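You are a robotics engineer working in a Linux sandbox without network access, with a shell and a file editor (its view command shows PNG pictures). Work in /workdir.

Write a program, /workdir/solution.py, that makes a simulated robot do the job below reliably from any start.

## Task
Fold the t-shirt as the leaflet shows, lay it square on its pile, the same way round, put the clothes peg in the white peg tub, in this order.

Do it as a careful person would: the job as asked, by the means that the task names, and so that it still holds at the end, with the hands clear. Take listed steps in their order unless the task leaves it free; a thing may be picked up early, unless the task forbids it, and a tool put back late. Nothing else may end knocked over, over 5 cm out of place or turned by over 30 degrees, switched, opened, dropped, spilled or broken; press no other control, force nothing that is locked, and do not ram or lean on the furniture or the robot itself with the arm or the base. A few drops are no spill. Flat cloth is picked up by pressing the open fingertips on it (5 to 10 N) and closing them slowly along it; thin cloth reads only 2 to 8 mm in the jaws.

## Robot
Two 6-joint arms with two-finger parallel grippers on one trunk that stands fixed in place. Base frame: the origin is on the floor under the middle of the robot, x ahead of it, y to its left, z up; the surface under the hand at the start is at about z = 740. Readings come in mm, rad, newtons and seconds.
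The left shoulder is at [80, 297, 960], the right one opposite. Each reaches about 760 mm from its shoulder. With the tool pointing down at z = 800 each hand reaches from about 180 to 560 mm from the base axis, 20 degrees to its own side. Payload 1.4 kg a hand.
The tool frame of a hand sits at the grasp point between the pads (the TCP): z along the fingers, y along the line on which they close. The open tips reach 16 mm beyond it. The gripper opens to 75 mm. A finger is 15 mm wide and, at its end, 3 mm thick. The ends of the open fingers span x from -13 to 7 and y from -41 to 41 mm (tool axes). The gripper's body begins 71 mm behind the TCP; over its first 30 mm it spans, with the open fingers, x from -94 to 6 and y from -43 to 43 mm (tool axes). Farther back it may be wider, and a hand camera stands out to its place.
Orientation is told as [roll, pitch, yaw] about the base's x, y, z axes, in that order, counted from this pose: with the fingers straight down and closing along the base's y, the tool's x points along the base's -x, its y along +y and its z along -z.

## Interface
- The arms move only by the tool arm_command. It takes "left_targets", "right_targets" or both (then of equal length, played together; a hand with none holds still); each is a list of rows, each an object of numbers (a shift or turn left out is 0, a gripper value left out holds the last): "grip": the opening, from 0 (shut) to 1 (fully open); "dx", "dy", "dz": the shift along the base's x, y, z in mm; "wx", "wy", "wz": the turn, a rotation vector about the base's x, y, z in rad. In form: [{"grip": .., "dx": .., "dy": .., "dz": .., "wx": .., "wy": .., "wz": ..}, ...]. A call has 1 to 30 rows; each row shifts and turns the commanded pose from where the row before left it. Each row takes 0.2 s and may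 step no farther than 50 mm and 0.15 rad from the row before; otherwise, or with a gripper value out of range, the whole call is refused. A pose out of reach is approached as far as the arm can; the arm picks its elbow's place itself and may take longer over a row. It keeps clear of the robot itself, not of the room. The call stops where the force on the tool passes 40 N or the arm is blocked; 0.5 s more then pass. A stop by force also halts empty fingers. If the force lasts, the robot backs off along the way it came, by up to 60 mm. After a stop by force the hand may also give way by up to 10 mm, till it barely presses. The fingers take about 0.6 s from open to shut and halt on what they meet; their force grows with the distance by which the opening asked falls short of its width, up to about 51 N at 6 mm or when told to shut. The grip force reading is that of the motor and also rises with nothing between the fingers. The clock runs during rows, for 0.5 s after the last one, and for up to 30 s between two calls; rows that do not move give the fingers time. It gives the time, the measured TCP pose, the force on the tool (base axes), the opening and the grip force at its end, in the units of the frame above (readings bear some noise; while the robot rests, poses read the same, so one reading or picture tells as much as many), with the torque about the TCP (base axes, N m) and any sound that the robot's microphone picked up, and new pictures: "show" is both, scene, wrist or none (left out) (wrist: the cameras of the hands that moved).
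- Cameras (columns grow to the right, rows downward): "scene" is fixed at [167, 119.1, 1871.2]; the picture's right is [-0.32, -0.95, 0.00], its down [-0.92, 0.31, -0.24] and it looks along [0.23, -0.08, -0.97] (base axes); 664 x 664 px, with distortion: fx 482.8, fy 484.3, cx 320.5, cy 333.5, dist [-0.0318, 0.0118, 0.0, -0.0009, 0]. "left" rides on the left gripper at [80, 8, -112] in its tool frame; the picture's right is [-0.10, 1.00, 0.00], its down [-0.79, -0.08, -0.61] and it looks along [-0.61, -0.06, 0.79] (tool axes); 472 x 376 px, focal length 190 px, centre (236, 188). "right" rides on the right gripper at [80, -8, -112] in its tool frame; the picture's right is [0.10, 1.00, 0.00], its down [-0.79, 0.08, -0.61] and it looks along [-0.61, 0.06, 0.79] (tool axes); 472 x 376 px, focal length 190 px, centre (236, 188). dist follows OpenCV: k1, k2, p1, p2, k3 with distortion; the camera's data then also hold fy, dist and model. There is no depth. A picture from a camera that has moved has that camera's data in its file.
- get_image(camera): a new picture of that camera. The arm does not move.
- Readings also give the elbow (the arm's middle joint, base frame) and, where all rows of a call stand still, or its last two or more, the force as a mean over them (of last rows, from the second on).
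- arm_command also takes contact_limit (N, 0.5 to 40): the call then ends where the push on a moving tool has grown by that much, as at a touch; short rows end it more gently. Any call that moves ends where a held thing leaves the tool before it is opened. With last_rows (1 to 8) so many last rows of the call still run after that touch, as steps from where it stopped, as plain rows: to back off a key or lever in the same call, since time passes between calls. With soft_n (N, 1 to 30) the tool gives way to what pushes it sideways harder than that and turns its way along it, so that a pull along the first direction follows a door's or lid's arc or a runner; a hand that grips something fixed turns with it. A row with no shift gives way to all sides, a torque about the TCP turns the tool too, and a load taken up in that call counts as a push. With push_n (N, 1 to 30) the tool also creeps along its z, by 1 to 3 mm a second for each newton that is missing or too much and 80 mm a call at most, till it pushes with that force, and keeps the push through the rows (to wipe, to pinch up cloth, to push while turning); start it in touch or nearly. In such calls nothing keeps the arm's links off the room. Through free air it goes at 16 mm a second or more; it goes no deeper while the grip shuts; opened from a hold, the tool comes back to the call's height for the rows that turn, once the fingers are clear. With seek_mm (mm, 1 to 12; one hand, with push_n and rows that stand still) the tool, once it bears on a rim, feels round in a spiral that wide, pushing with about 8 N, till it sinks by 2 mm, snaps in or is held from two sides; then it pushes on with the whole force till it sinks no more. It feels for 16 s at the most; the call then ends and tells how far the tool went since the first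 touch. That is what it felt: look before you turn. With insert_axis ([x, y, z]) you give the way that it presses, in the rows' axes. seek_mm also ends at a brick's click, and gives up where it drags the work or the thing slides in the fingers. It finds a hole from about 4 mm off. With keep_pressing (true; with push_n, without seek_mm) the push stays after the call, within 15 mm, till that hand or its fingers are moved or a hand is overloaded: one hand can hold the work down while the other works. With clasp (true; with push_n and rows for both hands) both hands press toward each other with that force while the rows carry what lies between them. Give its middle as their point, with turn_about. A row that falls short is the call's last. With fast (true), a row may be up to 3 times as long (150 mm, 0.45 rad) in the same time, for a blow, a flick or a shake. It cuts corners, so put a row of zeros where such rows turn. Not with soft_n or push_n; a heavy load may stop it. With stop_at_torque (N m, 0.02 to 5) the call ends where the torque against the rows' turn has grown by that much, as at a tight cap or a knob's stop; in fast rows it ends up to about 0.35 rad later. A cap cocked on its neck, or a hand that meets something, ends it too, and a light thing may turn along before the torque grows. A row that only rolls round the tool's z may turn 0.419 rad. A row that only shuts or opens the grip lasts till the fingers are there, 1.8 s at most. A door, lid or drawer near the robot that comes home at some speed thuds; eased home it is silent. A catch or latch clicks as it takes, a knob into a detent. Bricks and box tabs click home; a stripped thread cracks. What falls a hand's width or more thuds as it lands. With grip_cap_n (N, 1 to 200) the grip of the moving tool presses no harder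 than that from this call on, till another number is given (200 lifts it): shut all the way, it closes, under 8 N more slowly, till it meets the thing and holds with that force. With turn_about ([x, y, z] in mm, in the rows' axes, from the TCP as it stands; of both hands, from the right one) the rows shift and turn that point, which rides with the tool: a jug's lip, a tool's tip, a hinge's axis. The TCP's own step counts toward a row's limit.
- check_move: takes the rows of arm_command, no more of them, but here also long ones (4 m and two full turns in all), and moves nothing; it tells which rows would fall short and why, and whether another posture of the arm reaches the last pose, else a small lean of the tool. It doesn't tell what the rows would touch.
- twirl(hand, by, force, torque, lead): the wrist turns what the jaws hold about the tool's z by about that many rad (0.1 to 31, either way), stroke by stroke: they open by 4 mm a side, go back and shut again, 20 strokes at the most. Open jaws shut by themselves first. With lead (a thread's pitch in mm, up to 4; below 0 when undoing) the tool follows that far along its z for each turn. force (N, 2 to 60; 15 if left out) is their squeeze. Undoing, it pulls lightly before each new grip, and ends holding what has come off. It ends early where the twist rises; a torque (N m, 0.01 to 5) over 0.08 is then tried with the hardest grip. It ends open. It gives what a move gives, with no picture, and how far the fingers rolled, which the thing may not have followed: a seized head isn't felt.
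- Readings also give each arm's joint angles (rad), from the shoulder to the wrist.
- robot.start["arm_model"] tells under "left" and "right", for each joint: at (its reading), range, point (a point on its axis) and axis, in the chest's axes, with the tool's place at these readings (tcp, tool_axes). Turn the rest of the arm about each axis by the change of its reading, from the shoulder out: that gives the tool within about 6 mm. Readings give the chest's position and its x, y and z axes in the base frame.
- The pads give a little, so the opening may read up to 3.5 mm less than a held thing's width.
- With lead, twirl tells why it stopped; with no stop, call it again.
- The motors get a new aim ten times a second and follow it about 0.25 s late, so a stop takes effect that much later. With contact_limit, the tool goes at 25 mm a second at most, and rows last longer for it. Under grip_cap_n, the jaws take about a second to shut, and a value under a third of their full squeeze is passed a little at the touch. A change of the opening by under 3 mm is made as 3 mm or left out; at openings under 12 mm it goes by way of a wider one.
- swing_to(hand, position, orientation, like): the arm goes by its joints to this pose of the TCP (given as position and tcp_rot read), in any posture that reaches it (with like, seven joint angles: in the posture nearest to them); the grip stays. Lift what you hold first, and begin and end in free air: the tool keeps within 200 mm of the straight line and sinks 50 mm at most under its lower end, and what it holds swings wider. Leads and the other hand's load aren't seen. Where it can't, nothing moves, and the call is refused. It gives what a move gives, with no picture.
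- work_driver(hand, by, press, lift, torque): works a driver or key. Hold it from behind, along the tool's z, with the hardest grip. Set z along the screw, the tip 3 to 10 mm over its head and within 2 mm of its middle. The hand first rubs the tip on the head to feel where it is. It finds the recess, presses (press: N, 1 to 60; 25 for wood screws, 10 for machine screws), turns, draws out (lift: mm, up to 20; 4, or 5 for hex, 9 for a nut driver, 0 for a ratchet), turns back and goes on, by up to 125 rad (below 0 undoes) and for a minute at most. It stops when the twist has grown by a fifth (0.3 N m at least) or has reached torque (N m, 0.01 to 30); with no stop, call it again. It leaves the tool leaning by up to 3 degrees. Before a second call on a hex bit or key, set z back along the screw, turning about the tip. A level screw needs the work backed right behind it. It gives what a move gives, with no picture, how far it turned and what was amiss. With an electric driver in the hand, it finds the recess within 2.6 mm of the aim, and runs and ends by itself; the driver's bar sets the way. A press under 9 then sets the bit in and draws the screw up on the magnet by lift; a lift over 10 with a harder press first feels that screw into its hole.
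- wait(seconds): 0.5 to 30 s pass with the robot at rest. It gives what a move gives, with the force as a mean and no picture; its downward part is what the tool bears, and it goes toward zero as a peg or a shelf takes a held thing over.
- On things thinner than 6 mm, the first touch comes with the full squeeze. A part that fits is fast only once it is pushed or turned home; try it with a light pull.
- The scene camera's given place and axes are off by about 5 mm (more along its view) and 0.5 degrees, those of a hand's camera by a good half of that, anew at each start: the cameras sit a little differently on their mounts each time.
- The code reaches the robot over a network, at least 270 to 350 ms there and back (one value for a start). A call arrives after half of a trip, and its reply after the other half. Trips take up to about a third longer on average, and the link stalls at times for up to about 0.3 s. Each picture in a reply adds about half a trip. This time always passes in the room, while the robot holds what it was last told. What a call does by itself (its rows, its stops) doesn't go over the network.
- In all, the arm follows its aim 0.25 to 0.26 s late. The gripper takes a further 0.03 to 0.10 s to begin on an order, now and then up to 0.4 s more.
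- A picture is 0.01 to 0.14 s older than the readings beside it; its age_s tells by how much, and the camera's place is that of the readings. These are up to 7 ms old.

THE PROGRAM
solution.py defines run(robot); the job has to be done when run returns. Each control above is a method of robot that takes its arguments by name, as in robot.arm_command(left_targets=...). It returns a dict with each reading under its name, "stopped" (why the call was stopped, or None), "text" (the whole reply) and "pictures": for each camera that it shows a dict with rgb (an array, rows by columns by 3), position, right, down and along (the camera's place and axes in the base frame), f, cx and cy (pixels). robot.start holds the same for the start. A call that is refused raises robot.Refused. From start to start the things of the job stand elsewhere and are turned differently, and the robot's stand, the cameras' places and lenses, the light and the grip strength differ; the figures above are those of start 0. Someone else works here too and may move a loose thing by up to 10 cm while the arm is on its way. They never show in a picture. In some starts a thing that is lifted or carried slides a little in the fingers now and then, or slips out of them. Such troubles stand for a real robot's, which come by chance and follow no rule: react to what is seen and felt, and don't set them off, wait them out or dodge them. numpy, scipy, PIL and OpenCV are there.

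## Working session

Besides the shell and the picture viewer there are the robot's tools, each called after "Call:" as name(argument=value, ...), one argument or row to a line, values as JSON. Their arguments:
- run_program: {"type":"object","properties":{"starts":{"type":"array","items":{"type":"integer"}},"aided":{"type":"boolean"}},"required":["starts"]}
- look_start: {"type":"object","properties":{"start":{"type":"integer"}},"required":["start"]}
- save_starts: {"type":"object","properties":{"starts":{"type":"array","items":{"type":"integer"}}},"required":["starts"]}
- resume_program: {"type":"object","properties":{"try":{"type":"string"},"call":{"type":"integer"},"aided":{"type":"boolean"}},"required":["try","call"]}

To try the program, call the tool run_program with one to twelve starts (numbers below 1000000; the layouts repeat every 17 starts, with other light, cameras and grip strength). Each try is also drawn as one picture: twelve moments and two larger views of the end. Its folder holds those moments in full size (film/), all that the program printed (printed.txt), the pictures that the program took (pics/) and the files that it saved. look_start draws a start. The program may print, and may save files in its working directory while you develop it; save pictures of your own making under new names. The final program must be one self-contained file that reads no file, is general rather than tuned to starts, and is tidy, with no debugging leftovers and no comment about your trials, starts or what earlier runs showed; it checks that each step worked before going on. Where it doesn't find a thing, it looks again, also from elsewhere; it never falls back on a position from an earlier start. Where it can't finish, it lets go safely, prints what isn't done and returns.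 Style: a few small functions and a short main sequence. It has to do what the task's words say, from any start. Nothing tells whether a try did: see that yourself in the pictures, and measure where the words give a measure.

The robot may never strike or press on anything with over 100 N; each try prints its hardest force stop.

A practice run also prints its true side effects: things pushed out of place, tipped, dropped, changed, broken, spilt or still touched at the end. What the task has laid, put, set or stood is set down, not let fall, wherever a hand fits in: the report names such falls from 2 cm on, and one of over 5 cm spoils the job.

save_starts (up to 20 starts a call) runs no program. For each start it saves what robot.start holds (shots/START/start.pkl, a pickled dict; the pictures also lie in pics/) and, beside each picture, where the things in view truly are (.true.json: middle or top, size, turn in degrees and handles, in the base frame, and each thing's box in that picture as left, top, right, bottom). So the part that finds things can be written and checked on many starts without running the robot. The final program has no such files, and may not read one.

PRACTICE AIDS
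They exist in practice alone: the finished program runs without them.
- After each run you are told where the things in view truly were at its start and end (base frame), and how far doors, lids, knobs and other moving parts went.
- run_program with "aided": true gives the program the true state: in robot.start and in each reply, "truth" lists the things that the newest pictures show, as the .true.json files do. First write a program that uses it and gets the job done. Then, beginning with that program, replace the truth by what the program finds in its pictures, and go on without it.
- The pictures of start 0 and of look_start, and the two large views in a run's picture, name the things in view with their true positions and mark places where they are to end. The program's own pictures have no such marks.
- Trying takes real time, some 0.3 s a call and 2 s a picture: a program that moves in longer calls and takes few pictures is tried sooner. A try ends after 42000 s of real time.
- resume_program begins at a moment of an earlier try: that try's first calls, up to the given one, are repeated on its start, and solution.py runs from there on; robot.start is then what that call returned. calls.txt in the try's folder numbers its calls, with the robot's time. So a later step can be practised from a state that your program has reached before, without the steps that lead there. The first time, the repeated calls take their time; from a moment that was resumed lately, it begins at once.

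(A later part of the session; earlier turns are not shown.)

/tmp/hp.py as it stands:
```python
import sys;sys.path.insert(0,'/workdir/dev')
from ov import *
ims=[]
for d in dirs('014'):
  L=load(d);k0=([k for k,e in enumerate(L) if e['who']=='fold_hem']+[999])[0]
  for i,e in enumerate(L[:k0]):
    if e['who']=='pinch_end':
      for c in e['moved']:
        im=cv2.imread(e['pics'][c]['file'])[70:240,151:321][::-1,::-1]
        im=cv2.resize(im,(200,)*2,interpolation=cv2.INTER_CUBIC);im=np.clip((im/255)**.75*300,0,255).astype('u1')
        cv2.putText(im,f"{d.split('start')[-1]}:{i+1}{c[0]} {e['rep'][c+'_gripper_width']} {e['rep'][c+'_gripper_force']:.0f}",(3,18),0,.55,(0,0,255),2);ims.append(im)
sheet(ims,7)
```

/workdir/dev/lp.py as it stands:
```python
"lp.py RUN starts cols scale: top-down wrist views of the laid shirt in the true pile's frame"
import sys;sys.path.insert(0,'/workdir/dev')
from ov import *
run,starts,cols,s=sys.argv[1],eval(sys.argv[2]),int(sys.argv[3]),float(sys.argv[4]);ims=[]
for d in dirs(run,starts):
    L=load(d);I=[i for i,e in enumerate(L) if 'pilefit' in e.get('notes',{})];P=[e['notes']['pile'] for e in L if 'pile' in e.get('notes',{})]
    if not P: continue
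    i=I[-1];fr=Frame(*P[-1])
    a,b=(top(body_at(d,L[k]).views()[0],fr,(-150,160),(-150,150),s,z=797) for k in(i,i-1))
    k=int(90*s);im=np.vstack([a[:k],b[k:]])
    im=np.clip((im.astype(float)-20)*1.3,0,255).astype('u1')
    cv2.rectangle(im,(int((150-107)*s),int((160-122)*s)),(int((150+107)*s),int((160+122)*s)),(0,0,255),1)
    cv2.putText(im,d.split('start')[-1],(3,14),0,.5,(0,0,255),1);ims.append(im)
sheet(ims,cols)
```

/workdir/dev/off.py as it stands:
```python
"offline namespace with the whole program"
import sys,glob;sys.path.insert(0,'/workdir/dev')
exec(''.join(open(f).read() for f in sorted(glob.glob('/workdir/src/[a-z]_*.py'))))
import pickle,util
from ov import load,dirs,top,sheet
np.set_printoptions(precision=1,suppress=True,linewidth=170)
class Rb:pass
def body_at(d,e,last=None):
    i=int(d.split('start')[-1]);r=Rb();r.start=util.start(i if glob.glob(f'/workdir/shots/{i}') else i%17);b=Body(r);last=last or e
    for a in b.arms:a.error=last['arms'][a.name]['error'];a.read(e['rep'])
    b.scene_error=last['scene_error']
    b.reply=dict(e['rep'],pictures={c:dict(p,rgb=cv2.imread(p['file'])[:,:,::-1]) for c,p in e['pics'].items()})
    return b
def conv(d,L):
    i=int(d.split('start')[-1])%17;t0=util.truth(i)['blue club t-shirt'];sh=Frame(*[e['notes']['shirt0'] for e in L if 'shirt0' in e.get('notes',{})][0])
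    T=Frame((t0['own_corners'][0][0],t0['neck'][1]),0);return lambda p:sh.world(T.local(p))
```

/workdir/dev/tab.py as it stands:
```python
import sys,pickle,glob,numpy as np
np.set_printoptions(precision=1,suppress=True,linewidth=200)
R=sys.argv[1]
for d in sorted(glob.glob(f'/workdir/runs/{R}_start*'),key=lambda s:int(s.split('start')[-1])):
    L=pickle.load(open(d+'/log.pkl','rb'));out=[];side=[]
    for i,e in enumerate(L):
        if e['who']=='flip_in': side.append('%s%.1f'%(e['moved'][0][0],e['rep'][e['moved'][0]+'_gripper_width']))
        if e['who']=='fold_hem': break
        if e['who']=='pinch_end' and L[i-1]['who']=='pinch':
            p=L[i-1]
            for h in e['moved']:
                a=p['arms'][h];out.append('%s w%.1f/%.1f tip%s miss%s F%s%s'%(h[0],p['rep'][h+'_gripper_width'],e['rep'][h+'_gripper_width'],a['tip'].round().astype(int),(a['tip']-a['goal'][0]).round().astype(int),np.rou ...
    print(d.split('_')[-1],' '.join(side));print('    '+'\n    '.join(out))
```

```bash
cd /workdir && cat src/d_peg.py src/e_main.py && cat dev/h2.py && ls dev
```

```text
# ---------------------------------------------------------------- the peg

def peg_in(views, height=TABLE + 9):
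    """The frame of the peg, along its length: a slim red patch that is not part of an orange one."""
    xs, ys = np.arange(150, 700, 1.5), np.arange(-600, 660, 1.5)
    for view in views:
        red, fiery = (np.uint8(view.sample(mask, grid(xs, ys, height)) > 0.5) for mask in (view.red(), view.fiery()))
        count, labels = cv2.connectedComponents(cv2.dilate(red, np.ones((7, 7), np.uint8)))
        for label in range(1, count):
            rows, columns = np.nonzero(red * (labels == label))
            if len(rows) > max(150, 0.77 * fiery[labels == label].sum()):
                places = np.c_[xs[rows], ys[columns]]
                peg = Frame(places.mean(0), bearing(np.linalg.eigh(np.cov(places.T))[1][:, 1]))
                low, high = np.percentile(peg.local(places), [1, 99], axis=0)
                if 42 < high[0] - low[0] < 100 and 10 < high[1] - low[1] < 42:
                    return Frame(peg.world(((low[0] + high[0]) / 2, 0)), peg.heading)
    return None


def tub_in(views):
    """The frame of the white tub, along its length."""
    shape, heights = box(125, 85), [TABLE + 4, TABLE + 31]
    tub, _ = spot(views, View.white_votes, shape, range(0, 180, 10), (250, 690), (100, 650), heights)
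    tub, score = spot(views, View.white_votes, shape, tub.heading + np.arange(-9, 10, 3),
                      tub.origin[0] + np.array([-12, 12]), tub.origin[1] + np.array([-12, 12]), heights, 2.0)
    return tub if score > TUB_SCORE else None


def white_around(view, peg):
    """Whether the peg lies within the tub, which then shows on all its sides."""
    corners = box(96, 42)
    sides = peg.world(np.linspace(corners, np.roll(corners, 1, 0), 20))
    return view.sample(view.white(), np.dstack([sides, np.full(sides.shape[:2], TABLE + 9)])).mean(0).min() > 0.45


def pose_along(arm, thing, height):
    """The goal over a thing with the jaws across its length, leaning no more than the arm needs to reach it."""
    outward = bearing(thing.origin - arm.base)
    off = (thing.heading - outward + 90) % 180 - 90
    sideways = abs(off) > 40
    for slope in range(0, 41, 3):
        axes = hand_axes(outward + off, slope * (not sideways), -np.sign(off) * slope * sideways)
        if all(arm.reaches(at(thing.origin, height + above), axes) for above in (0, 60)):
            break
    return Goal(at(thing.origin, height), axes)


def pick_peg(body, peg):
    """Grip the peg with the nearer hand; tells that hand, or None if the peg is not in it."""
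    arm = take_turn(body, peg.origin)
    aim = pose_along(arm, peg, TABLE + 5)
    body.travel({arm: Goal(aim.tip + 110 * UP, aim.axes, 0.65)}, show='wrist', settle=True)
    for height, show in (45, 'wrist'), (16, 'none'):
        peg = peg_in(body.views())
        if peg is None or np.linalg.norm(peg.origin - aim.tip[:2]) > 25:
            return None
        aim = pose_along(arm, peg, TABLE + 5)
        body.move({arm: [Goal(aim.tip + (height + 12) * UP, aim.axes), Goal(aim.tip + height * UP)]}, step=20, show=show, settle=True)
    body.move({arm: [aim]}, step=8, settle=True)
    body.move({arm: [Goal(grip=0.0), Goal(), Goal(), Goal()]}, grip_cap_n=25)
    body.move({arm: [Goal(aim.tip + 50 * UP)]}, step=20)
    if arm.holds(8):
        return arm
    body.move({arm: [Goal(grip=0.65), Goal(aim.tip + 110 * UP)]})
    return None


def set_down(body, arm, aim):
    """Lower the peg till it rests, let go and back off."""
    hover(body, {arm: Goal(aim.tip, aim.axes, 0.0)}, aim.tip[2] - 4)
    body.move({arm: [aim, Goal(push=1.0), Goal(push=1.0)]}, step=8)
    body.move({arm: [Goal(None, None, (arm.width + 14) / 75), Goal(), Goal(aim.tip - 45 * aim.axes[:, 2]), Goal(aim.tip + 110 * UP)]}, step=20)


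def find_tub(body):
    """The tub's frame, from close by if what the hand holds does not hide it."""
    tub = search(body, 'the peg tub', tub_in, [(420, 390), (440, 270), (400, 510), (330, 380), (440, 150)])
    close = tub_in(look_down(body, tub.origin - 125 * unit(bearing(tub.origin - body.left.base)), 225))
    return tub if close is None else close


def tub_below(view, tub):
    """Whether white shows where the tub should be, and hardly any table."""
    places = grid(np.arange(-50, 51.0, 3), np.arange(-33, 34.0, 3), TABLE + 20)
    places[..., :2] = tub.world(places[..., :2])
    white, table = ((view.sample(mask, places) > 0.5).sum() for mask in (view.white(), view.wood() & ~view.white()))
    return white > 60 and white > 4 * table


def put_in_tub(body, tub):
    """Set the peg down in the tub, once a look from right above shows the tub in its place; tells that place."""
    arm = body.left
    for _ in range(3):
        aim = pose_along(arm, tub, TABLE + 8)
        body.travel({arm: Goal(aim.tip + 90 * UP, aim.axes)}, show='wrist', settle=True)
        if not arm.holds(8):
            return tub
        if tub_below(body.views()[0], tub):
            set_down(body, arm, aim)
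            return tub
        tub = find_tub(body)
    raise Trouble('the peg tub does not stay in its place')


def stow_peg(body):
    """Put the peg in the tub, looking for it anew after each move.  The right hand sets it down where the left can take it."""
    places = [(340, -260), (320, -60), (300, -400), (320, 120), (450, 380), (480, -200), (480, 40), (280, 280)]
    tub = find_tub(body)
    for _ in range(PEG_TRIES):
        peg = search(body, 'the clothes peg', peg_in, places)
        if white_around(body.views()[0], peg):
            return
        arm = pick_peg(body, peg)
        if arm is body.right:
            set_down(body, arm, pose_along(arm, Frame(HANDOVER, 0), TABLE + 5))
        elif arm is body.left:
            tub = put_in_tub(body, tub)
        last = (arm or body.nearer(peg.origin)).tip[:2]
        places.insert(0, last - 70 * unit(bearing(last - body.nearer(last).base)))
    raise Trouble('the clothes peg could not be put in the tub')


# ---------------------------------------------------------------- the job

def check_laid(body, pile, size, printed):
    """Look at the pile again, and tell if the shirt does not lie square on it."""
    whole, grown, now = measure_pile(body, pile, PILE + 20)
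    if now is None:
        raise Trouble('the t-shirt does not lie face up on its pile')
    if np.any(np.abs(pile.local(whole.origin)) + (grown - size) / 2 > 20) or np.linalg.norm(now - printed) > 30:
        print('Not done: the t-shirt lies on its pile, but not square.')


def finish(body):
    """Set down whatever the hands still hold, let go, and take them clear."""
    for arm in body.arms:
        if arm.holds(12):
            set_down(body, arm, pose_along(arm, Frame(HANDOVER, 0), TABLE + 5))
    full = [arm for arm in body.arms if arm.grip == 0]
    if full:
        body.move({arm: [Goal(at(arm.tip, (PILE if arm.tip[1] > 180 else TABLE) + 30))] for arm in full}, step=25)
        body.move({arm: [Goal(grip=0.5), Goal(), Goal(arm.tip + 80 * UP)] for arm in full})
    put_aside(body, *body.arms)


def run(robot):
    body = Body(robot)
    left_to_do = ['fold the t-shirt', 'lay it on its pile', 'put the peg in the tub']
    try:
        strip, size = fold_sides(body, survey(body))
        pack, _ = measure_pack(body, fold_hem(body, *make_room(body, strip, size)))
        left_to_do.pop(0)
        pack, size = turn_round(body, pack)
        pile, pile_size, printed = find_pile(body)
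        lay_on_pile(body, pack, size, pile)
        check_laid(body, pile, pile_size, printed)
        left_to_do.pop(0)
        stow_peg(body)
    except (Trouble, robot.Refused) as trouble:
        print(f'Not done: {", ".join(left_to_do)} ({trouble}).')
    finish(body)
def wrap(name, after=None, before=None):
    f = globals()[name]
    def g(*a, **k):
        if before: before(*a, **k)
        r = f(*a, **k)
        if after: after(r, *a, **k)
        return r
    globals()[name] = g
def truth_of(body, word):
    for rep in [e['rep'] for e in LOG[::-1]] + [body.robot.start]:
        t = [t for t in rep.get('truth', []) if word in t['name']]
        if t: return max(t, key=lambda t: (t.get('centre') or t['top'])[2])
def tell(body):
    t = true_shirt(body.reply)
    if t: print('   truth', [np.array(t[k]).astype(int).tolist() for k in ('corners', 'top_z', 'neck', 'own_corners') if k in t])
FAKE = lambda body: type(body.robot).__name__ == 'Fake'
def _survey(shirt, body):
    global CONV, BODY, SHIRT0
    SHIRT0 = shirt; BODY = body; t0 = true_shirt(body.robot.start); print('shirt', shirt.origin, shirt.heading); note('shirt0', (shirt.origin, shirt.heading))
    if t0: T = Frame((t0['own_corners'][0][0], t0['neck'][1]), 0); CONV = lambda p: shirt.world(T.local(p))
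wrap('survey', _survey)
def _found(word):
    def f(r, views, *a):
        t = truth_of(BODY, word)
        print('   see', word, r and (r.origin, round(r.heading, 1)), 'true', t and (CONV(t.get('centre') or t['top']), t['yaw']))
    return f
wrap('peg_in', _found('clothes')); wrap('tub_in', _found('peg tub')); wrap('pile_in', _found('folded'))
def _pile(r, body, pile, top):
    t = truth_of(body, 'folded'); print('   pile', r[0].origin, round(r[0].heading, 1), r[1], r[2], 'true', t and (CONV(t['centre']), t['yaw'] + 90)); note('pilefit', (r[0].origin, r[0].heading, r[1]))
wrap('measure_pile', _pile)
def _strip(r, body, *a): print('   strip', r[0].origin, round(r[0].heading, 1), r[1]); note('strip', (r[0].origin, r[0].heading, r[1]))
wrap('measure_strip', _strip)
def _pack(r, body, *a): print('   pack', r[0].origin, round(r[0].heading, 1), r[1]); note('pack', (r[0].origin, r[0].heading, r[1])); tell(body)
wrap('measure_pack', _pack)
wrap('tub_below', lambda r, *a: print('   tub_below', r)); wrap('white_around', lambda r, *a: print('   white_around', r))
_spot = spot
def spot(*a, **k):
    r = _spot(*a, **k); print('     spot', a[1].__name__, r[0].origin, r[0].heading, round(r[1], 2)); return r
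PILES = {0: (339, 411, 2), 1: (363, 326, 14), 2: (323, 381, -10), 3: (375, 496, -2), 4: (363, 389, 7), 5: (316, 416, -3), 6: (309, 500, 2), 7: (374, 308, 1), 8: (383, 349, 2),
         9: (369, 339, 6), 10: (319, 402, 4), 11: (378, 400, 2), 12: (360, 295, 8), 13: (378, 459, -2), 14: (333, 454, 9), 15: (316, 404, -7), 16: (359, 338, 7)}
WATCH = set()
_inner = Body.move
def _watched(self, ways, step=36.0, show='none', settle=False, **options):
    who = sys._getframe(1).f_code.co_name
    if show == 'none' and who in WATCH: show = 'both'
    _logged.who = who
    return _inner(self, ways, step, show, settle, **options)
Body.move = _watched
def on_pile(body, pile, tag):
    put_aside(body, body.right)
    body.travel({body.left: Goal(np.array([330., 60, 1000]), hand_axes(-45, 0), 1.0)}, 950, show='scene', settle=True)
    t = truth_of(body, 'folded'); true = Frame(CONV(t['centre']), t['yaw'] + 90 + SHIRT0.heading) if t and t['centre'][2] > 760 else pile
    note('pile', (true.origin, true.heading)); note('tag', tag); s = true_shirt(body.reply)
    if 'corners' in s:
        c = true.local([CONV(p) for p in s['corners']]); print('   on pile', tag, 'middle', c.mean(0), 'corners', c.round().ravel(), 'top', s['top_z'], 'neck', true.local(CONV(s['neck'])), 'fit', true.local(pile.origin))
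    else: print('   on pile', s)
a_core_r012.py
air.py
air2.py
b_cloth_r012.py
build.py
cal.pkl
dr.sh
dry.py
e1.py
e2.py
ed.py
fit0.py
fit1.py
fit2.py
fit3.py
fit4.py
fit5.py
flt.awk
fr2.py
fric.py
h2.py
harness.py
hp.py
hq.py
k5.py
k6.py
kin.py
ld.py
lg.py
lib0.py
lib4.py
lp.py
moved.py
off.py
ov.py
ov2.py
pv.py
pw.py
q1.py
raw.py
seq.py
sheet.py
sq.py
st.py
t.py
tab.py
tcal.py
tr.py
util.py
wp.py
x1.py
x2.py
x3.py
x4.py
x5.py
x6.py
x7.py
```

```bash
cd /workdir && python dev/lp.py 018 None 4 1.35; python dev/tab.py 018 | cut -c1-250
```

```text
start20 l3.5 l3.8 r3.8 r4.2
    l w0.0/0.0 tip[312 117 743] miss[-7 -2  1] F[-7  2 12]
    r w2.9/2.9 tip[311 -40 740] miss[-4 -1 -2] F[-6 -2  8]
    l w2.6/2.6 tip[321 114 744] miss[-2 -5  1] F[-6  2 11]
start22 l3.4 l3.1 r2.1 r3.9
    l w4.7/1.8 tip[306  84 742] miss[-5 -4 -1] F[-8  2 13]
    r w1.6/1.6 tip[306 -55 739] miss[-10  -1  -4] F[-7 -3 12]
    l w2.1/2.1 tip[311  82 742] miss[-4 -6  0] F[-7  2  9]
    r w3.6/3.6 tip[311 -52 739] miss[-9  2 -3] F[-6 -2  9]
start23 l3.4 l3.4 r3.0 r2.7
    l w1.5/1.5 tip[306 116 738] miss[-10   1  -5] F[-6  0  7]
    r w3.8/3.8 tip[306 -38 738] miss[-6  3 -4] F[-6 -2  7]
    l w3.0/3.0 tip[308 114 737] miss[-11  -1  -5] F[-6  1 10]
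start26 l3.2 l4.6 r4.2 r3.9
    l w2.6/2.6 tip[297 -31 741] miss[-5 -5 -1] F[-5  2  6]
    r w2.0/2.0 tip[ 302 -176  741] miss[-8  1 -2] F[-8  0 13]
    r w2.2/2.0 tip[ 304 -177  740] miss[-9  0 -2] F[-8  0 14]
start27 l3.4 l4.6 r4.6 r4.4
    l w2.7/2.4 tip[300  86 743] miss[-6 -4  1] F[-7  2 12]
    r w3.6/3.6 tip[299 -49 742] miss[-6  7  0] F[-6 -1  9]
    l w2.6/2.6 tip[301  83 743] miss[-8 -7  0] F[-8  1 11]
start28 l2.8 l3.9 r3.7 r4.4
    l w2.1/2.1 tip[311  33 743] miss[-2 -7  0] F[-6  3  8]
    r w2.8/2.8 tip[ 304 -102  742] miss[-6  5 -1] F[-7 -2 10]
    l w3.2/3.5 tip[315  31 743] miss[-2 -9  0] F[-6  2 10]
start30 l2.7 l3.9 r3.7 r2.6
    l w2.7/2.7 tip[307  83 742] miss[-6 -2  0] F[-5  1  9]
    r w2.7/2.7 tip[308 -56 743] miss[-4  3  1] F[-6 -1  9]
start31 l3.3 l3.7 r3.3 r4.0
    l w0.0/0.0 tip[247 102 736] miss[-35   7  -7] F[-13   5  18]
    r w0.0/0.0 tip[248 -67 738] miss[-37  -8  -5] F[-13  -9  26]
    l w0.0/0.0 tip[243 102 735] miss[-43   7  -7] F[-14   7  28]
    r w0.0/0.0 tip[248 -66 737] miss[-41  -7  -5] F[-14 -11  31]
    l w0.0/0.0 tip[248 102 735] miss[-42   6  -7] F[-15   5  20]
    r w0.0/0.0 tip[246 -67 737] miss[-47  -9  -6] F[-16 -11  32]
start32 l3.6 l3.3 r3.3 r3.0
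    l w2.3/2.3 tip[298  68 742] miss[-5 -6  0] F[-6  2  9]
    r w4.0/2.3 tip[307 -67 742] miss[-4  6  0] F[-7 -2 10]
    l w2.6/2.6 tip[301  70 742] miss[-6 -3  0] F[-5  2  9]
    r w2.6/2.6 tip[308 -70 742] miss[-7  3  0] F[-6 -1 11]
start33 l2.9 l3.2 r3.7 r4.4
    l w2.7/2.7 tip[312 -18 742] miss[-4 -5 -1] F[-6  2  8]
    r w3.2/3.2 tip[ 305 -160  743] miss[-9  1  1] F[-9 -2 16]
start37 l3.4 l4.0 r2.9 r1.8
    l w0.0/0.0 tip[279 114 738] miss[-38   5  -5] F[-13   5  22]
    r w3.6/3.4 tip[309 -38 742] miss[-6  6  0] F[-6 -2  9]
    l w0.0/0.0 tip[312 106 739] miss[-9 -3 -3] F[-7  1 12]
    l w0.0/0.0 tip[315 106 739] miss[-10  -3  -3] F[-6  1  9]
start40 l4.3 l3.1 r3.1 r2.0
    l w2.0/2.0 tip[315 105 742] miss[-2 -5  0] F[-6  3  9]
    r w3.5/3.1 tip[306 -42 742] miss[-4  5 -1] F[-7 -1  9]
    l w2.3/2.0 tip[314 104 742] miss[-7 -5 -1] F[-8  3 11]
```

View /workdir/v/a.png

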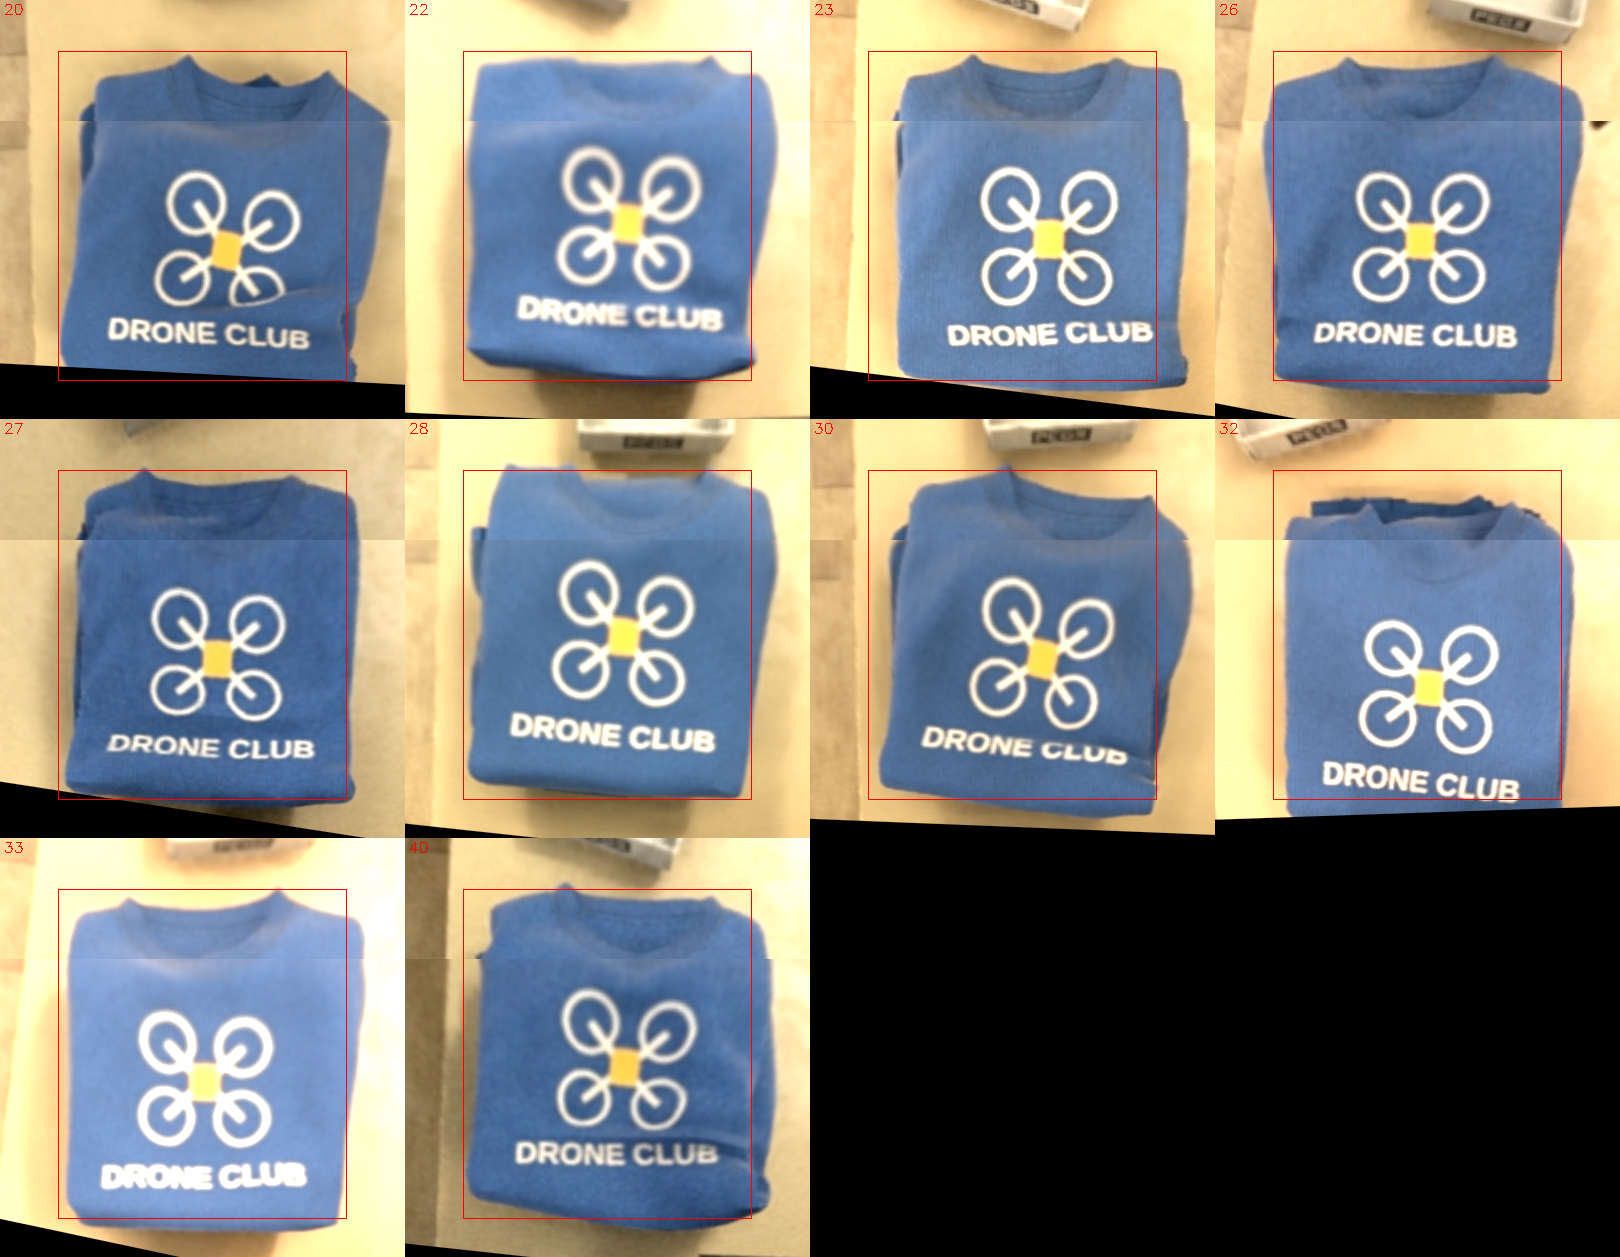

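```bash
cd /workdir && cat dev/tr.py; python dev/tr.py 018 | cut -c1-220
```

```text
"tr.py RUN [starts]: true neck etc. in the pile's frame during the lay"
import sys;sys.path.insert(0,'/workdir/dev')
from off import *
for d in dirs(sys.argv[1],eval(sys.argv[2]) if len(sys.argv)>2 else None):
    L=load(d);cv=conv(d,L);P=[e['notes']['pilefit'] for e in L if 'pilefit' in e.get('notes',{})]
    if not P: continue
    P=Frame(*P[0][:2]);print(d.split('start')[-1]);k0=[k for k,e in enumerate(L) if e['who']=='lead'][0]
    f=lambda p:np.r_[P.local(cv(p)),p[2]-781].round().astype(int).tolist()
    for e in L[k0+1:]:
        if e['who'] not in('lead','let_go'): continue
        T=e['rep'].get('truth',[]);t=[t for t in T if 'club' in t['name']];p=[t for t in T if 'folded' in t['name'] and t['centre'][2]>760]
        print('  ',e['who'][:4],*[np.r_[P.local(e['arms'][a]['tip']),e['arms'][a]['tip'][2]-781].round().astype(int).tolist() for a in ('left','right')],
          *(['neck',f(t[0]['neck']),'hem',f(t[0]['own_corners'][0]),f(t[0]['own_corners'][1]),'top',t[0]['top_z']-781] if t and 'neck' in t[0] else []),*(['pile',f(p[0]['centre'])[:2],round(p[0]['yaw']+90-P.heading)] if p else []))
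20
   lead [81, 76, 241] [70, -107, 246] neck [112, -42, 27] hem [88, 35, 30] [108, -90, 51] top 255.0 pile [2, 4] 2
   lead [-66, 86, 52] [-71, -98, 43] neck [112, -40, 2] hem [85, 31, 3] [89, -99, 3] top 65.0 pile [2, 4] 2
   lead [-79, 90, 30] [-73, -93, 44] neck [106, -36, 2] hem [83, 31, 3] [84, -99, 2] top 63.0 pile [2, 4] 2
   lead [-85, 93, 19] [-78, -91, 23] neck [105, -35, 2] hem [83, 31, 3] [84, -99, 2] top 45.0 pile [2, 4] 2
   let_ [-114, 109, 89] [-105, -98, 80] neck [104, -31, 2] hem [82, 33, 2] [84, -100, 2] top 39.0 pile [2, 4] 2
22
   lead [100, 87, 236] [108, -89, 236] neck [135, -10, 15] hem [101, 66, 29] [117, -59, 32] top 258.0 pile [3, 4] 1
   lead [-62, 84, 49] [-55, -90, 55] neck [134, -11, -22] hem [75, 57, 12] [101, -70, 8] top 78.0 pile [3, 4] 1
   lead [-77, 88, 29] [-70, -88, 31] neck [130, -14, -10] hem [64, 57, 12] [86, -70, 12] top 56.0 pile [3, 4] 1
   lead [-85, 89, 17] [-78, -85, 23] neck [128, -12, -3] hem [60, 59, 13] [80, -70, 14] top 47.0 pile [3, 4] 1
   let_ [-101, 101, 90] [-90, -92, 60] neck [128, -12, -5] hem [60, 59, 13] [82, -70, 12] top 37.0 pile [3, 4] 1
23
   lead [101, 84, 237] [93, -90, 248] neck [124, -19, 35] hem [104, 50, 36] [124, -81, 66] top 265.0 pile [2, 10] 1
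   lead [-63, 84, 51] [-62, -87, 55] neck [127, -9, -5] hem [89, 43, 9] [101, -79, 5] top 81.0 pile [2, 10] 1
   lead [-78, 86, 29] [-73, -88, 34] neck [120, -6, 1] hem [85, 45, 15] [95, -79, 5] top 58.0 pile [2, 10] 1
   lead [-86, 87, 17] [-79, -85, 34] neck [113, -7, 2] hem [81, 44, 16] [88, -81, 5] top 58.0 pile [2, 10] 1
   let_ [-101, 104, 90] [-85, -90, 90] neck [113, -8, 2] hem [81, 44, 13] [88, -81, 5] top 38.0 pile [2, 10] 1
26
   lead [102, 94, 232] [110, -92, 246] neck [139, 7, 22] hem [118, 90, 28] [119, -57, 38] top 258.0 pile [7, 2] 1
   lead [-62, 92, 48] [-54, -92, 52] neck [136, 4, -16] hem [77, 87, 3] [85, -78, 10] top 74.0 pile [7, 2] 1
   lead [-77, 93, 30] [-69, -90, 38] neck [129, 1, -4] hem [71, 88, 10] [74, -84, 14] top 58.0 pile [7, 2] 1
   lead [-84, 92, 17] [-79, -90, 18] neck [126, 0, -1] hem [68, 89, 11] [72, -84, 15] top 42.0 pile [7, 2] 1
   let_ [-128, 99, 89] [-121, -87, 99] neck [125, 1, 0] hem [69, 88, 11] [72, -85, 15] top 39.0 pile [7, 2] 1
27
   lead [101, 84, 239] [111, -88, 242] neck [125, -4, 23] hem [108, 49, 35] [115, -38, 44] top 262.0 pile [5, 4] 1
   lead [-61, 84, 56] [-51, -85, 56] neck [134, -2, -11] hem [98, 45, 11] [97, -49, 4] top 77.0 pile [5, 4] 1
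   lead [-80, 86, 27] [-67, -84, 41] neck [127, -3, 0] hem [91, 46, 12] [88, -50, 9] top 60.0 pile [5, 4] 1
   lead [-87, 87, 17] [-77, -84, 24] neck [125, -4, 2] hem [91, 46, 12] [86, -52, 9] top 43.0 pile [5, 4] 1
   let_ [-101, 99, 92] [-93, -94, 60] neck [125, -4, 2] hem [91, 46, 11] [87, -52, 8] top 37.0 pile [5, 4] 1
28
   lead [96, 88, 232] [102, -87, 242] neck [151, -22, 19] hem [112, 57, 27] [124, -43, 41] top 255.0 pile [3, 2] 2
   lead [-63, 86, 50] [-59, -87, 54] neck [140, -18, -30] hem [93, 57, 6] [98, -51, 11] top 71.0 pile [3, 2] 1
   lead [-83, 88, 28] [-74, -90, 29] neck [136, -18, -16] hem [84, 56, 7] [89, -52, 12] top 48.0 pile [3, 2] 1
   lead [-88, 89, 16] [-80, -87, 21] neck [134, -18, -13] hem [82, 56, 6] [86, -51, 12] top 40.0 pile [3, 2] 1
   let_ [-131, 94, 95] [-129, -91, 93] neck [131, -19, -9] hem [82, 56, 6] [87, -51, 11] top 36.0 pile [3, 2] 1
30
   lead [98, 83, 231] [96, -88, 242] neck [141, -39, 32] hem [104, 40, 27] [108, -75, 53] top 254.0 pile [3, 4] 2
   lead [-71, 88, 47] [-66, -91, 37] neck [130, -31, -4] hem [94, 32, 7] [83, -82, 12] top 66.0 pile [3, 4] 2
   lead [-81, 88, 32] [-75, -90, 44] neck [118, -35, 2] hem [86, 28, 10] [69, -88, 10] top 73.0 pile [3, 4] 2
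   lead [-87, 87, 17] [-81, -87, 20] neck [118, -35, 2] hem [85, 28, 10] [69, -88, 10] top 50.0 pile [3, 4] 2
   let_ [-112, 103, 90] [-109, -91, 80] neck [116, -35, 2] hem [85, 28, 10] [68, -88, 10] top 40.0 pile [3, 4] 2
32
   lead [87, 82, 225] [89, -88, 239] neck [101, -10, 27] hem [95, 48, 47] [90, -43, 42] top 257.0 pile [3, 6] 2
   lead [-69, 85, 49] [-62, -83, 60] neck [102, -2, 3] hem [73, 51, 13] [69, -43, 12] top 84.0 pile [3, 6] 2
   lead [-80, 84, 30] [-72, -83, 31] neck [98, -3, 3] hem [72, 51, 13] [66, -43, 11] top 60.0 pile [3, 6] 2
   lead [-83, 86, 16] [-78, -77, 25] neck [97, -2, 4] hem [72, 51, 13] [66, -43, 11] top 51.0 pile [3, 6] 2
   let_ [-89, 86, 13] [-83, -81, 19] neck [97, -2, 3] hem [72, 51, 13] [66, -44, 11] top 47.0 pile [3, 6] 2
33
   lead [108, 87, 234] [116, -88, 236] neck [149, 3, 12] hem [115, 45, 23] [121, -68, 22] top 254.0 pile [6, 0] 1
   lead [-65, 85, 50] [-58, -88, 48] neck [137, -4, -13] hem [88, 40, 10] [97, -76, 2] top 73.0 pile [6, 0] 1
   lead [-81, 88, 29] [-74, -86, 35] neck [131, -3, -3] hem [77, 41, 13] [93, -78, 6] top 52.0 pile [6, 0] 1
   lead [-88, 89, 16] [-80, -84, 22] neck [126, 0, 1] hem [75, 44, 15] [91, -78, 8] top 39.0 pile [6, 0] 1
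   let_ [-114, 96, 91] [-116, -86, 92] neck [124, -2, 2] hem [75, 43, 13] [89, -79, 8] top 39.0 pile [6, 0] 1
40
   lead [90, 86, 236] [93, -94, 235] neck [126, -19, 21] hem [95, 81, 22] [113, -70, 62] top 254.0 pile [4, 7] 1
   lead [-60, 87, 52] [-57, -95, 44] neck [135, -10, -16] hem [81, 112, 12] [95, -82, 7] top 70.0 pile [4, 7] 1
   lead [-75, 91, 31] [-71, -92, 41] neck [127, -11, -2] hem [77, 112, 13] [76, -84, 7] top 70.0 pile [4, 7] 1
   lead [-82, 92, 19] [-76, -90, 26] neck [125, -10, 0] hem [75, 112, 14] [74, -84, 7] top 54.0 pile [4, 7] 1
   let_ [-97, 107, 90] [-82, -94, 106] neck [126, -12, 1] hem [77, 112, 12] [74, -85, 8] top 47.0 pile [4, 7] 1
```

```bash
cd /workdir && ls runs | sed 's/_start.*//' | uniq -c | tr '\n' ' '; cat dev/tab.py; python dev/tab.py 016 | cut -c1-150
```

```text
      1 002       1 003       4 004      12 005      12 006      12 007       1 008       1 009       5 010       1 011      12 012       8 013      12 014       8 015      12 016      12 018 import sys,pickle,glob,numpy as np
np.set_printoptions(precision=1,suppress=True,linewidth=200)
R=sys.argv[1]
for d in sorted(glob.glob(f'/workdir/runs/{R}_start*'),key=lambda s:int(s.split('start')[-1])):
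    L=pickle.load(open(d+'/log.pkl','rb'));out=[];side=[]
    for i,e in enumerate(L):
        if e['who']=='flip_in': side.append('%s%.1f'%(e['moved'][0][0],e['rep'][e['moved'][0]+'_gripper_width']))
        if e['who']=='fold_hem': break
        if e['who']=='pinch_end' and L[i-1]['who']=='pinch':
            p=L[i-1]
            for h in e['moved']:
                a=p['arms'][h];out.append('%s w%.1f/%.1f tip%s miss%s F%s%s'%(h[0],p['rep'][h+'_gripper_width'],e['rep'][h+'_gripper_width'],a['tip'].round().astype(int),(a['tip']-a['goal'][0]).round().astype(int),np.round(p['rep'][h+'_contact_force']).astype(int),'' if p['ok'] else ' STOP'))
    print(d.split('_')[-1],' '.join(side));print('    '+'\n    '.join(out))
start0 l3.4 l4.9 r4.6 r3.4
    l w3.4/3.4 tip[298  78 742] miss[-6 -3  0] F[-7  2 11]
    r w3.4/3.4 tip[307 -76 742] miss[-5  3  0] F[-8 -2 11]
start1 l3.8 l3.5 r3.8 r3.2
    l w1.9/1.9 tip[312  -1 736] miss[-9  3 -6] F[-6  3  9]
    r w3.8/3.8 tip[ 311 -161  743] miss[-8 -1  1] F[-9 -1 13]
    l w2.2/2.2 tip[314  -5 736] miss[-11   0  -7] F[-7  2  8]
    l w2.2/2.2 tip[316  -4 735] miss[-13   1  -8] F[-6  1  8]
start2 l3.4 l2.1 r2.9 r4.6
    l w3.6/3.6 tip[309  39 743] miss[-4 -5  1] F[-7  3  9]
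    r w4.0/3.8 tip[ 306 -105  744] miss[-7  3  2] F[-8 -2 16]
start3 l3.4 l4.4 r2.7 r3.7
    l w2.0/2.0 tip[318 123 742] miss[-6 -2 -1] F[-7  2 12]
    r w2.4/2.4 tip[307 -36 740] miss[-8  3 -2] F[-6 -1  9]
    l w3.1/2.7 tip[321 122 741] miss[-7 -3 -1] F[-8  2 11]
    r w1.7/1.7 tip[309 -36 740] miss[-9  4 -3] F[-7 -2  8]
    r w1.7/1.7 tip[313 -38 740] miss[-9  1 -2] F[-6 -1  8]
start4 l4.1 l2.9 r3.6 r4.8
    l w4.6/2.4 tip[306  40 742] miss[-5 -6  0] F[-6  3 12]
    r w2.4/2.4 tip[ 298 -109  739] miss[-10   1  -3] F[-7 -2 12]
    l w2.9/2.9 tip[308  39 742] miss[-6 -6  0] F[-7  2 11]
    r w1.9/1.9 tip[ 299 -109  739] miss[-13   0  -3] F[-7 -2 11]
    r w2.4/2.2 tip[ 303 -107  739] miss[-13   2  -3] F[-7  0 10]
start5 l3.1 l4.3 r3.1 r3.6
    l w2.9/2.9 tip[299  85 742] miss[-6 -3  0] F[-7  3 10]
    r w2.9/2.7 tip[310 -68 742] miss[-4  3  0] F[-7 -3 10]
start6 l3.0 l4.4 r3.7 r2.2
    l w2.2/2.2 tip[308 109 745] miss[-5 -2  3] F[-7  2 14]
    r w4.4/4.4 tip[303 -51 741] miss[-7  3 -2] F[-7 -2  9]
    l w3.7/3.3 tip[310 107 744] miss[-7 -4  1] F[-8  2 16]
start7 l2.9 l4.0 r4.0 r4.3
    l w4.0/3.6 tip[302 -77 742] miss[-4 -8  0] F[-6  4  8]
    r w4.0/4.0 tip[ 314 -226  742] miss[-7  0  0] F[-8  1 12]
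start8 l3.9 l2.7 r3.9 r2.5
    l w2.8/2.8 tip[307  13 738] miss[-6 -1 -5] F[-6  1  6]
    r w4.2/4.1 tip[ 307 -136  745] miss[-2  3  3] F[-9 -2 16]
start9 l2.8 l2.8 r3.5 r5.0
    l w3.8/3.8 tip[304 -26 741] miss[-2 -5 -2] F[-6  3  8]
    r w2.0/2.0 tip[ 310 -176  742] miss[-2  2  0] F[-7 -1  9]
    r w1.8/1.8 tip[ 315 -175  742] miss[-1  2  0] F[-8  0  9]
    r w4.5/2.0 tip[ 317 -175  741] miss[-3  3 -1] F[-6 -1 11]
start12 l4.0 l2.6 r3.6 r3.4
    l w2.0/2.0 tip[303 -63 745] miss[ -3 -10   2] F[-6  5  8]
    r w4.4/4.2 tip[ 301 -209  742] miss[-6  1  0] F[-8  0 12]
    l w4.8/3.0 tip[303 -62 744] miss[-6 -9  2] F[-6  3  9]
start14 l2.8 l4.5 r3.8 r3.1
    l w3.1/2.8 tip[306 108 741] miss[-7 -3 -2] F[-8  2 10]
    r w4.5/4.5 tip[312 -45 744] miss[-2  6  1] F[-6 -2  8]
```

```bash
cd /workdir && cat dev/off.py dev/ld.py dev/hp.py dev/hq.py dev/wp.py dev/lp.py
```

```text
"offline namespace with the whole program"
import sys,glob;sys.path.insert(0,'/workdir/dev')
exec(''.join(open(f).read() for f in sorted(glob.glob('/workdir/src/[a-z]_*.py'))))
import pickle,util
from ov import load,dirs,top,sheet
np.set_printoptions(precision=1,suppress=True,linewidth=170)
class Rb:pass
def body_at(d,e,last=None):
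    i=int(d.split('start')[-1]);r=Rb();r.start=util.start(i if glob.glob(f'/workdir/shots/{i}') else i%17);b=Body(r);last=last or e
    for a in b.arms:a.error=last['arms'][a.name]['error'];a.read(e['rep'])
    b.scene_error=last['scene_error']
    b.reply=dict(e['rep'],pictures={c:dict(p,rgb=cv2.imread(p['file'])[:,:,::-1]) for c,p in e['pics'].items()})
    return b
def conv(d,L):
    i=int(d.split('start')[-1])%17;t0=util.truth(i)['blue club t-shirt'];sh=Frame(*[e['notes']['shirt0'] for e in L if 'shirt0' in e.get('notes',{})][0])
    T=Frame((t0['own_corners'][0][0],t0['neck'][1]),0);return lambda p:sh.world(T.local(p))
"ld.py RUN starts cols scale slice: top-down scene and left views at the steps of the lay, in the fitted pile frame"
import sys;sys.path.insert(0,'/workdir/dev')
from ov import *
run,starts,cols,s,sel=sys.argv[1],eval(sys.argv[2]),int(sys.argv[3]),float(sys.argv[4]),eval(sys.argv[5]);ims=[];cams=(sys.argv[6:] or ['scene,left'])[0].split(',')
for d in dirs(run,starts):
    L=load(d);P=[e['notes']['pilefit'] for e in L if 'pilefit' in e.get('notes',{})];fr=Frame(*P[0][:2]);k0=[k for k,e in enumerate(L) if e['who']=='lead'][0]
    for c in cams:
      for i,e in [(i,e) for i,e in enumerate(L) if i>=k0 and e['who'] in('lead','let_go') and c in e['pics']][sel]:
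        b=body_at(d,e);v=[v for v in b.views() if (v.arm.name if v.arm else 'scene')==c][0]
        im=top(v,fr,(-150,170),(-150,150),s,z=802,raw=b.reply['pictures'][c]['rgb'])
        cv2.rectangle(im,(int((150-101)*s),int((170-113)*s)),(int((150+101)*s),int((170+113)*s)),(0,0,255),1)
        cv2.putText(im,d.split('start')[-1]+':'+str(i+1),(3,14),0,.5,(0,0,255),1);ims.append(im)
sheet(ims,cols)
"hp.py RUN starts cols scale: wrist pictures of the hem pinches (before and after), cropped round the tips"
import sys;sys.path.insert(0,'/workdir/dev')
from ov import *
run,starts,cols,s=sys.argv[1],eval(sys.argv[2]),int(sys.argv[3]),float(sys.argv[4]);ims=[]
for d in dirs(run,starts):
  L=load(d);k1=[k for k,e in enumerate(L) if e['who']=='fold_hem'][0]
  for c in 'left','right':
    for i,e in [(i,e) for i,e in enumerate(L[:k1+1]) if e['who'] in('pinch_end','fold_hem') and c in e['pics'] and c in e['moved']]:
        im=cv2.imread(e['pics'][c]['file'])[50:230,146:326][::-1,::-1]
        im=cv2.resize(im,(int(220*s),)*2,interpolation=cv2.INTER_CUBIC);im=np.clip((im/255)**.7*310,0,255).astype('u1')
        cv2.putText(im,f"{d.split('start')[-1]}:{i+1}{c[0]} {e['rep'][c+'_gripper_width']}",(3,18),0,.55,(0,0,255),2);ims.append(im)
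sheet(ims,cols)
"hq.py RUN starts cols scale: hem from above before the pinch, with the fingers' landing places"
import sys;sys.path.insert(0,'/workdir/dev')
from ov import *
run,starts,cols,s=sys.argv[1],eval(sys.argv[2]),int(sys.argv[3]),float(sys.argv[4]);ims=[]
for d in dirs(run,starts):
  L=load(d);k=[k for k,e in enumerate(L) if 'strip' in e.get('notes',{})][-1];o,h,size=L[k]['notes']['strip'];hem=Frame(Frame(o,h).world((-size[0]/2,0)),h)
  vs={v.arm.name:v for v in body_at(d,L[k-1]).views()};a,b=(top(vs[c],hem,(-25,75),(-125,125),s,z=745) for c in('left','right'))
  w=a.shape[1]//2;im=np.clip((np.hstack([a[:,:w],b[:,w:]]).astype(float)-20)*1.45,0,255).astype('u1')
  j=[j for j in range(k,len(L)) if L[j]['who']=='pinch'][0];txt=d.split('start')[-1]
  px=lambda p:(int((125-p[1])*s),int((75-p[0])*s))
  for c in 'left','right':
    p=hem.local(L[j-1]['arms'][c]['tip']);o=L[j-1]['rep'][c+'_gripper_width']/2
    for q in -o,o: cv2.line(im,px(p+[q,-7]),px(p+[q,7]),(0,0,255),2)
    cv2.circle(im,px(hem.local(L[j]['arms'][c]['tip'])),3,(0,255,255),-1);txt+=' %.1f'%L[j+1]['rep'][c+'_gripper_width']
  cv2.putText(im,txt,(int(90*s),18),0,.6,(0,0,255),2);ims.append(im)
sheet(ims,cols)
"wp.py RUN starts which cols scale: top-down wrist views at the n-th measuring of the pack"
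import sys;sys.path.insert(0,'/workdir/dev')
from ov import *
run,starts,ns,cols,s=sys.argv[1],eval(sys.argv[2]),eval(sys.argv[3]),int(sys.argv[4]),float(sys.argv[5]);ims=[]
for n in ns:
  for d in dirs(run,starts):
    L=load(d);I=[i for i,e in enumerate(L) if 'pack' in e.get('notes',{})];i=I[min(n,len(I)-1)];o,h,size=L[i]['notes']['pack'];fr=Frame(o,h)
    vs={v.arm.name:v for v in body_at(d,L[i]).views()};a,b=(top(vs[c],fr,(-150,160),(-135,135),s,z=755) for c in('left','right'))
    vs={v.arm.name:v for v in body_at(d,L[i-1]).views()};a2,b2=(top(vs[c],fr,(-150,160),(-135,135),s,z=755) for c in('left','right'))
    w=a.shape[1]//2;k=int(150*s);im=np.vstack([np.hstack([a[:k,:w],b[:k,w:]]),np.hstack([a2[k:,:w],b2[k:,w:]])])
    im=np.clip((im.astype(float)-20)*1.45,0,255).astype('u1')
    cv2.putText(im,f"{d.split('start')[-1]}:{n} {size[0]:.0f}x{size[1]:.0f} {h:.0f}",(3,14),0,.5,(0,0,255),1);ims.append(im)
sheet(ims,cols)
"lp.py RUN starts cols scale: top-down wrist views of the laid shirt in the true pile's frame"
import sys;sys.path.insert(0,'/workdir/dev')
from ov import *
run,starts,cols,s=sys.argv[1],eval(sys.argv[2]),int(sys.argv[3]),float(sys.argv[4]);ims=[]
for d in dirs(run,starts):
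    L=load(d);I=[i for i,e in enumerate(L) if 'pilefit' in e.get('notes',{})];P=[e['notes']['pile'] for e in L if 'pile' in e.get('notes',{})]
    if not P: continue
    i=I[-1];fr=Frame(*P[-1])
    a,b=(top(body_at(d,L[k]).views()[0],fr,(-150,160),(-150,150),s,z=797) for k in(i,i-1))
    k=int(90*s);im=np.vstack([a[:k],b[k:]])
    im=np.clip((im.astype(float)-20)*1.3,0,255).astype('u1')
    cv2.rectangle(im,(int((150-107)*s),int((160-122)*s)),(int((150+107)*s),int((160+122)*s)),(0,0,255),1)
    cv2.putText(im,d.split('start')[-1],(3,14),0,.5,(0,0,255),1);ims.append(im)
sheet(ims,cols)
```

```bash
cd /workdir && python dev/ld.py 018 "[20,30,32,28,27]" 6 0.85 "slice(2,4)" scene,left,right
```

```text
(no output)
```

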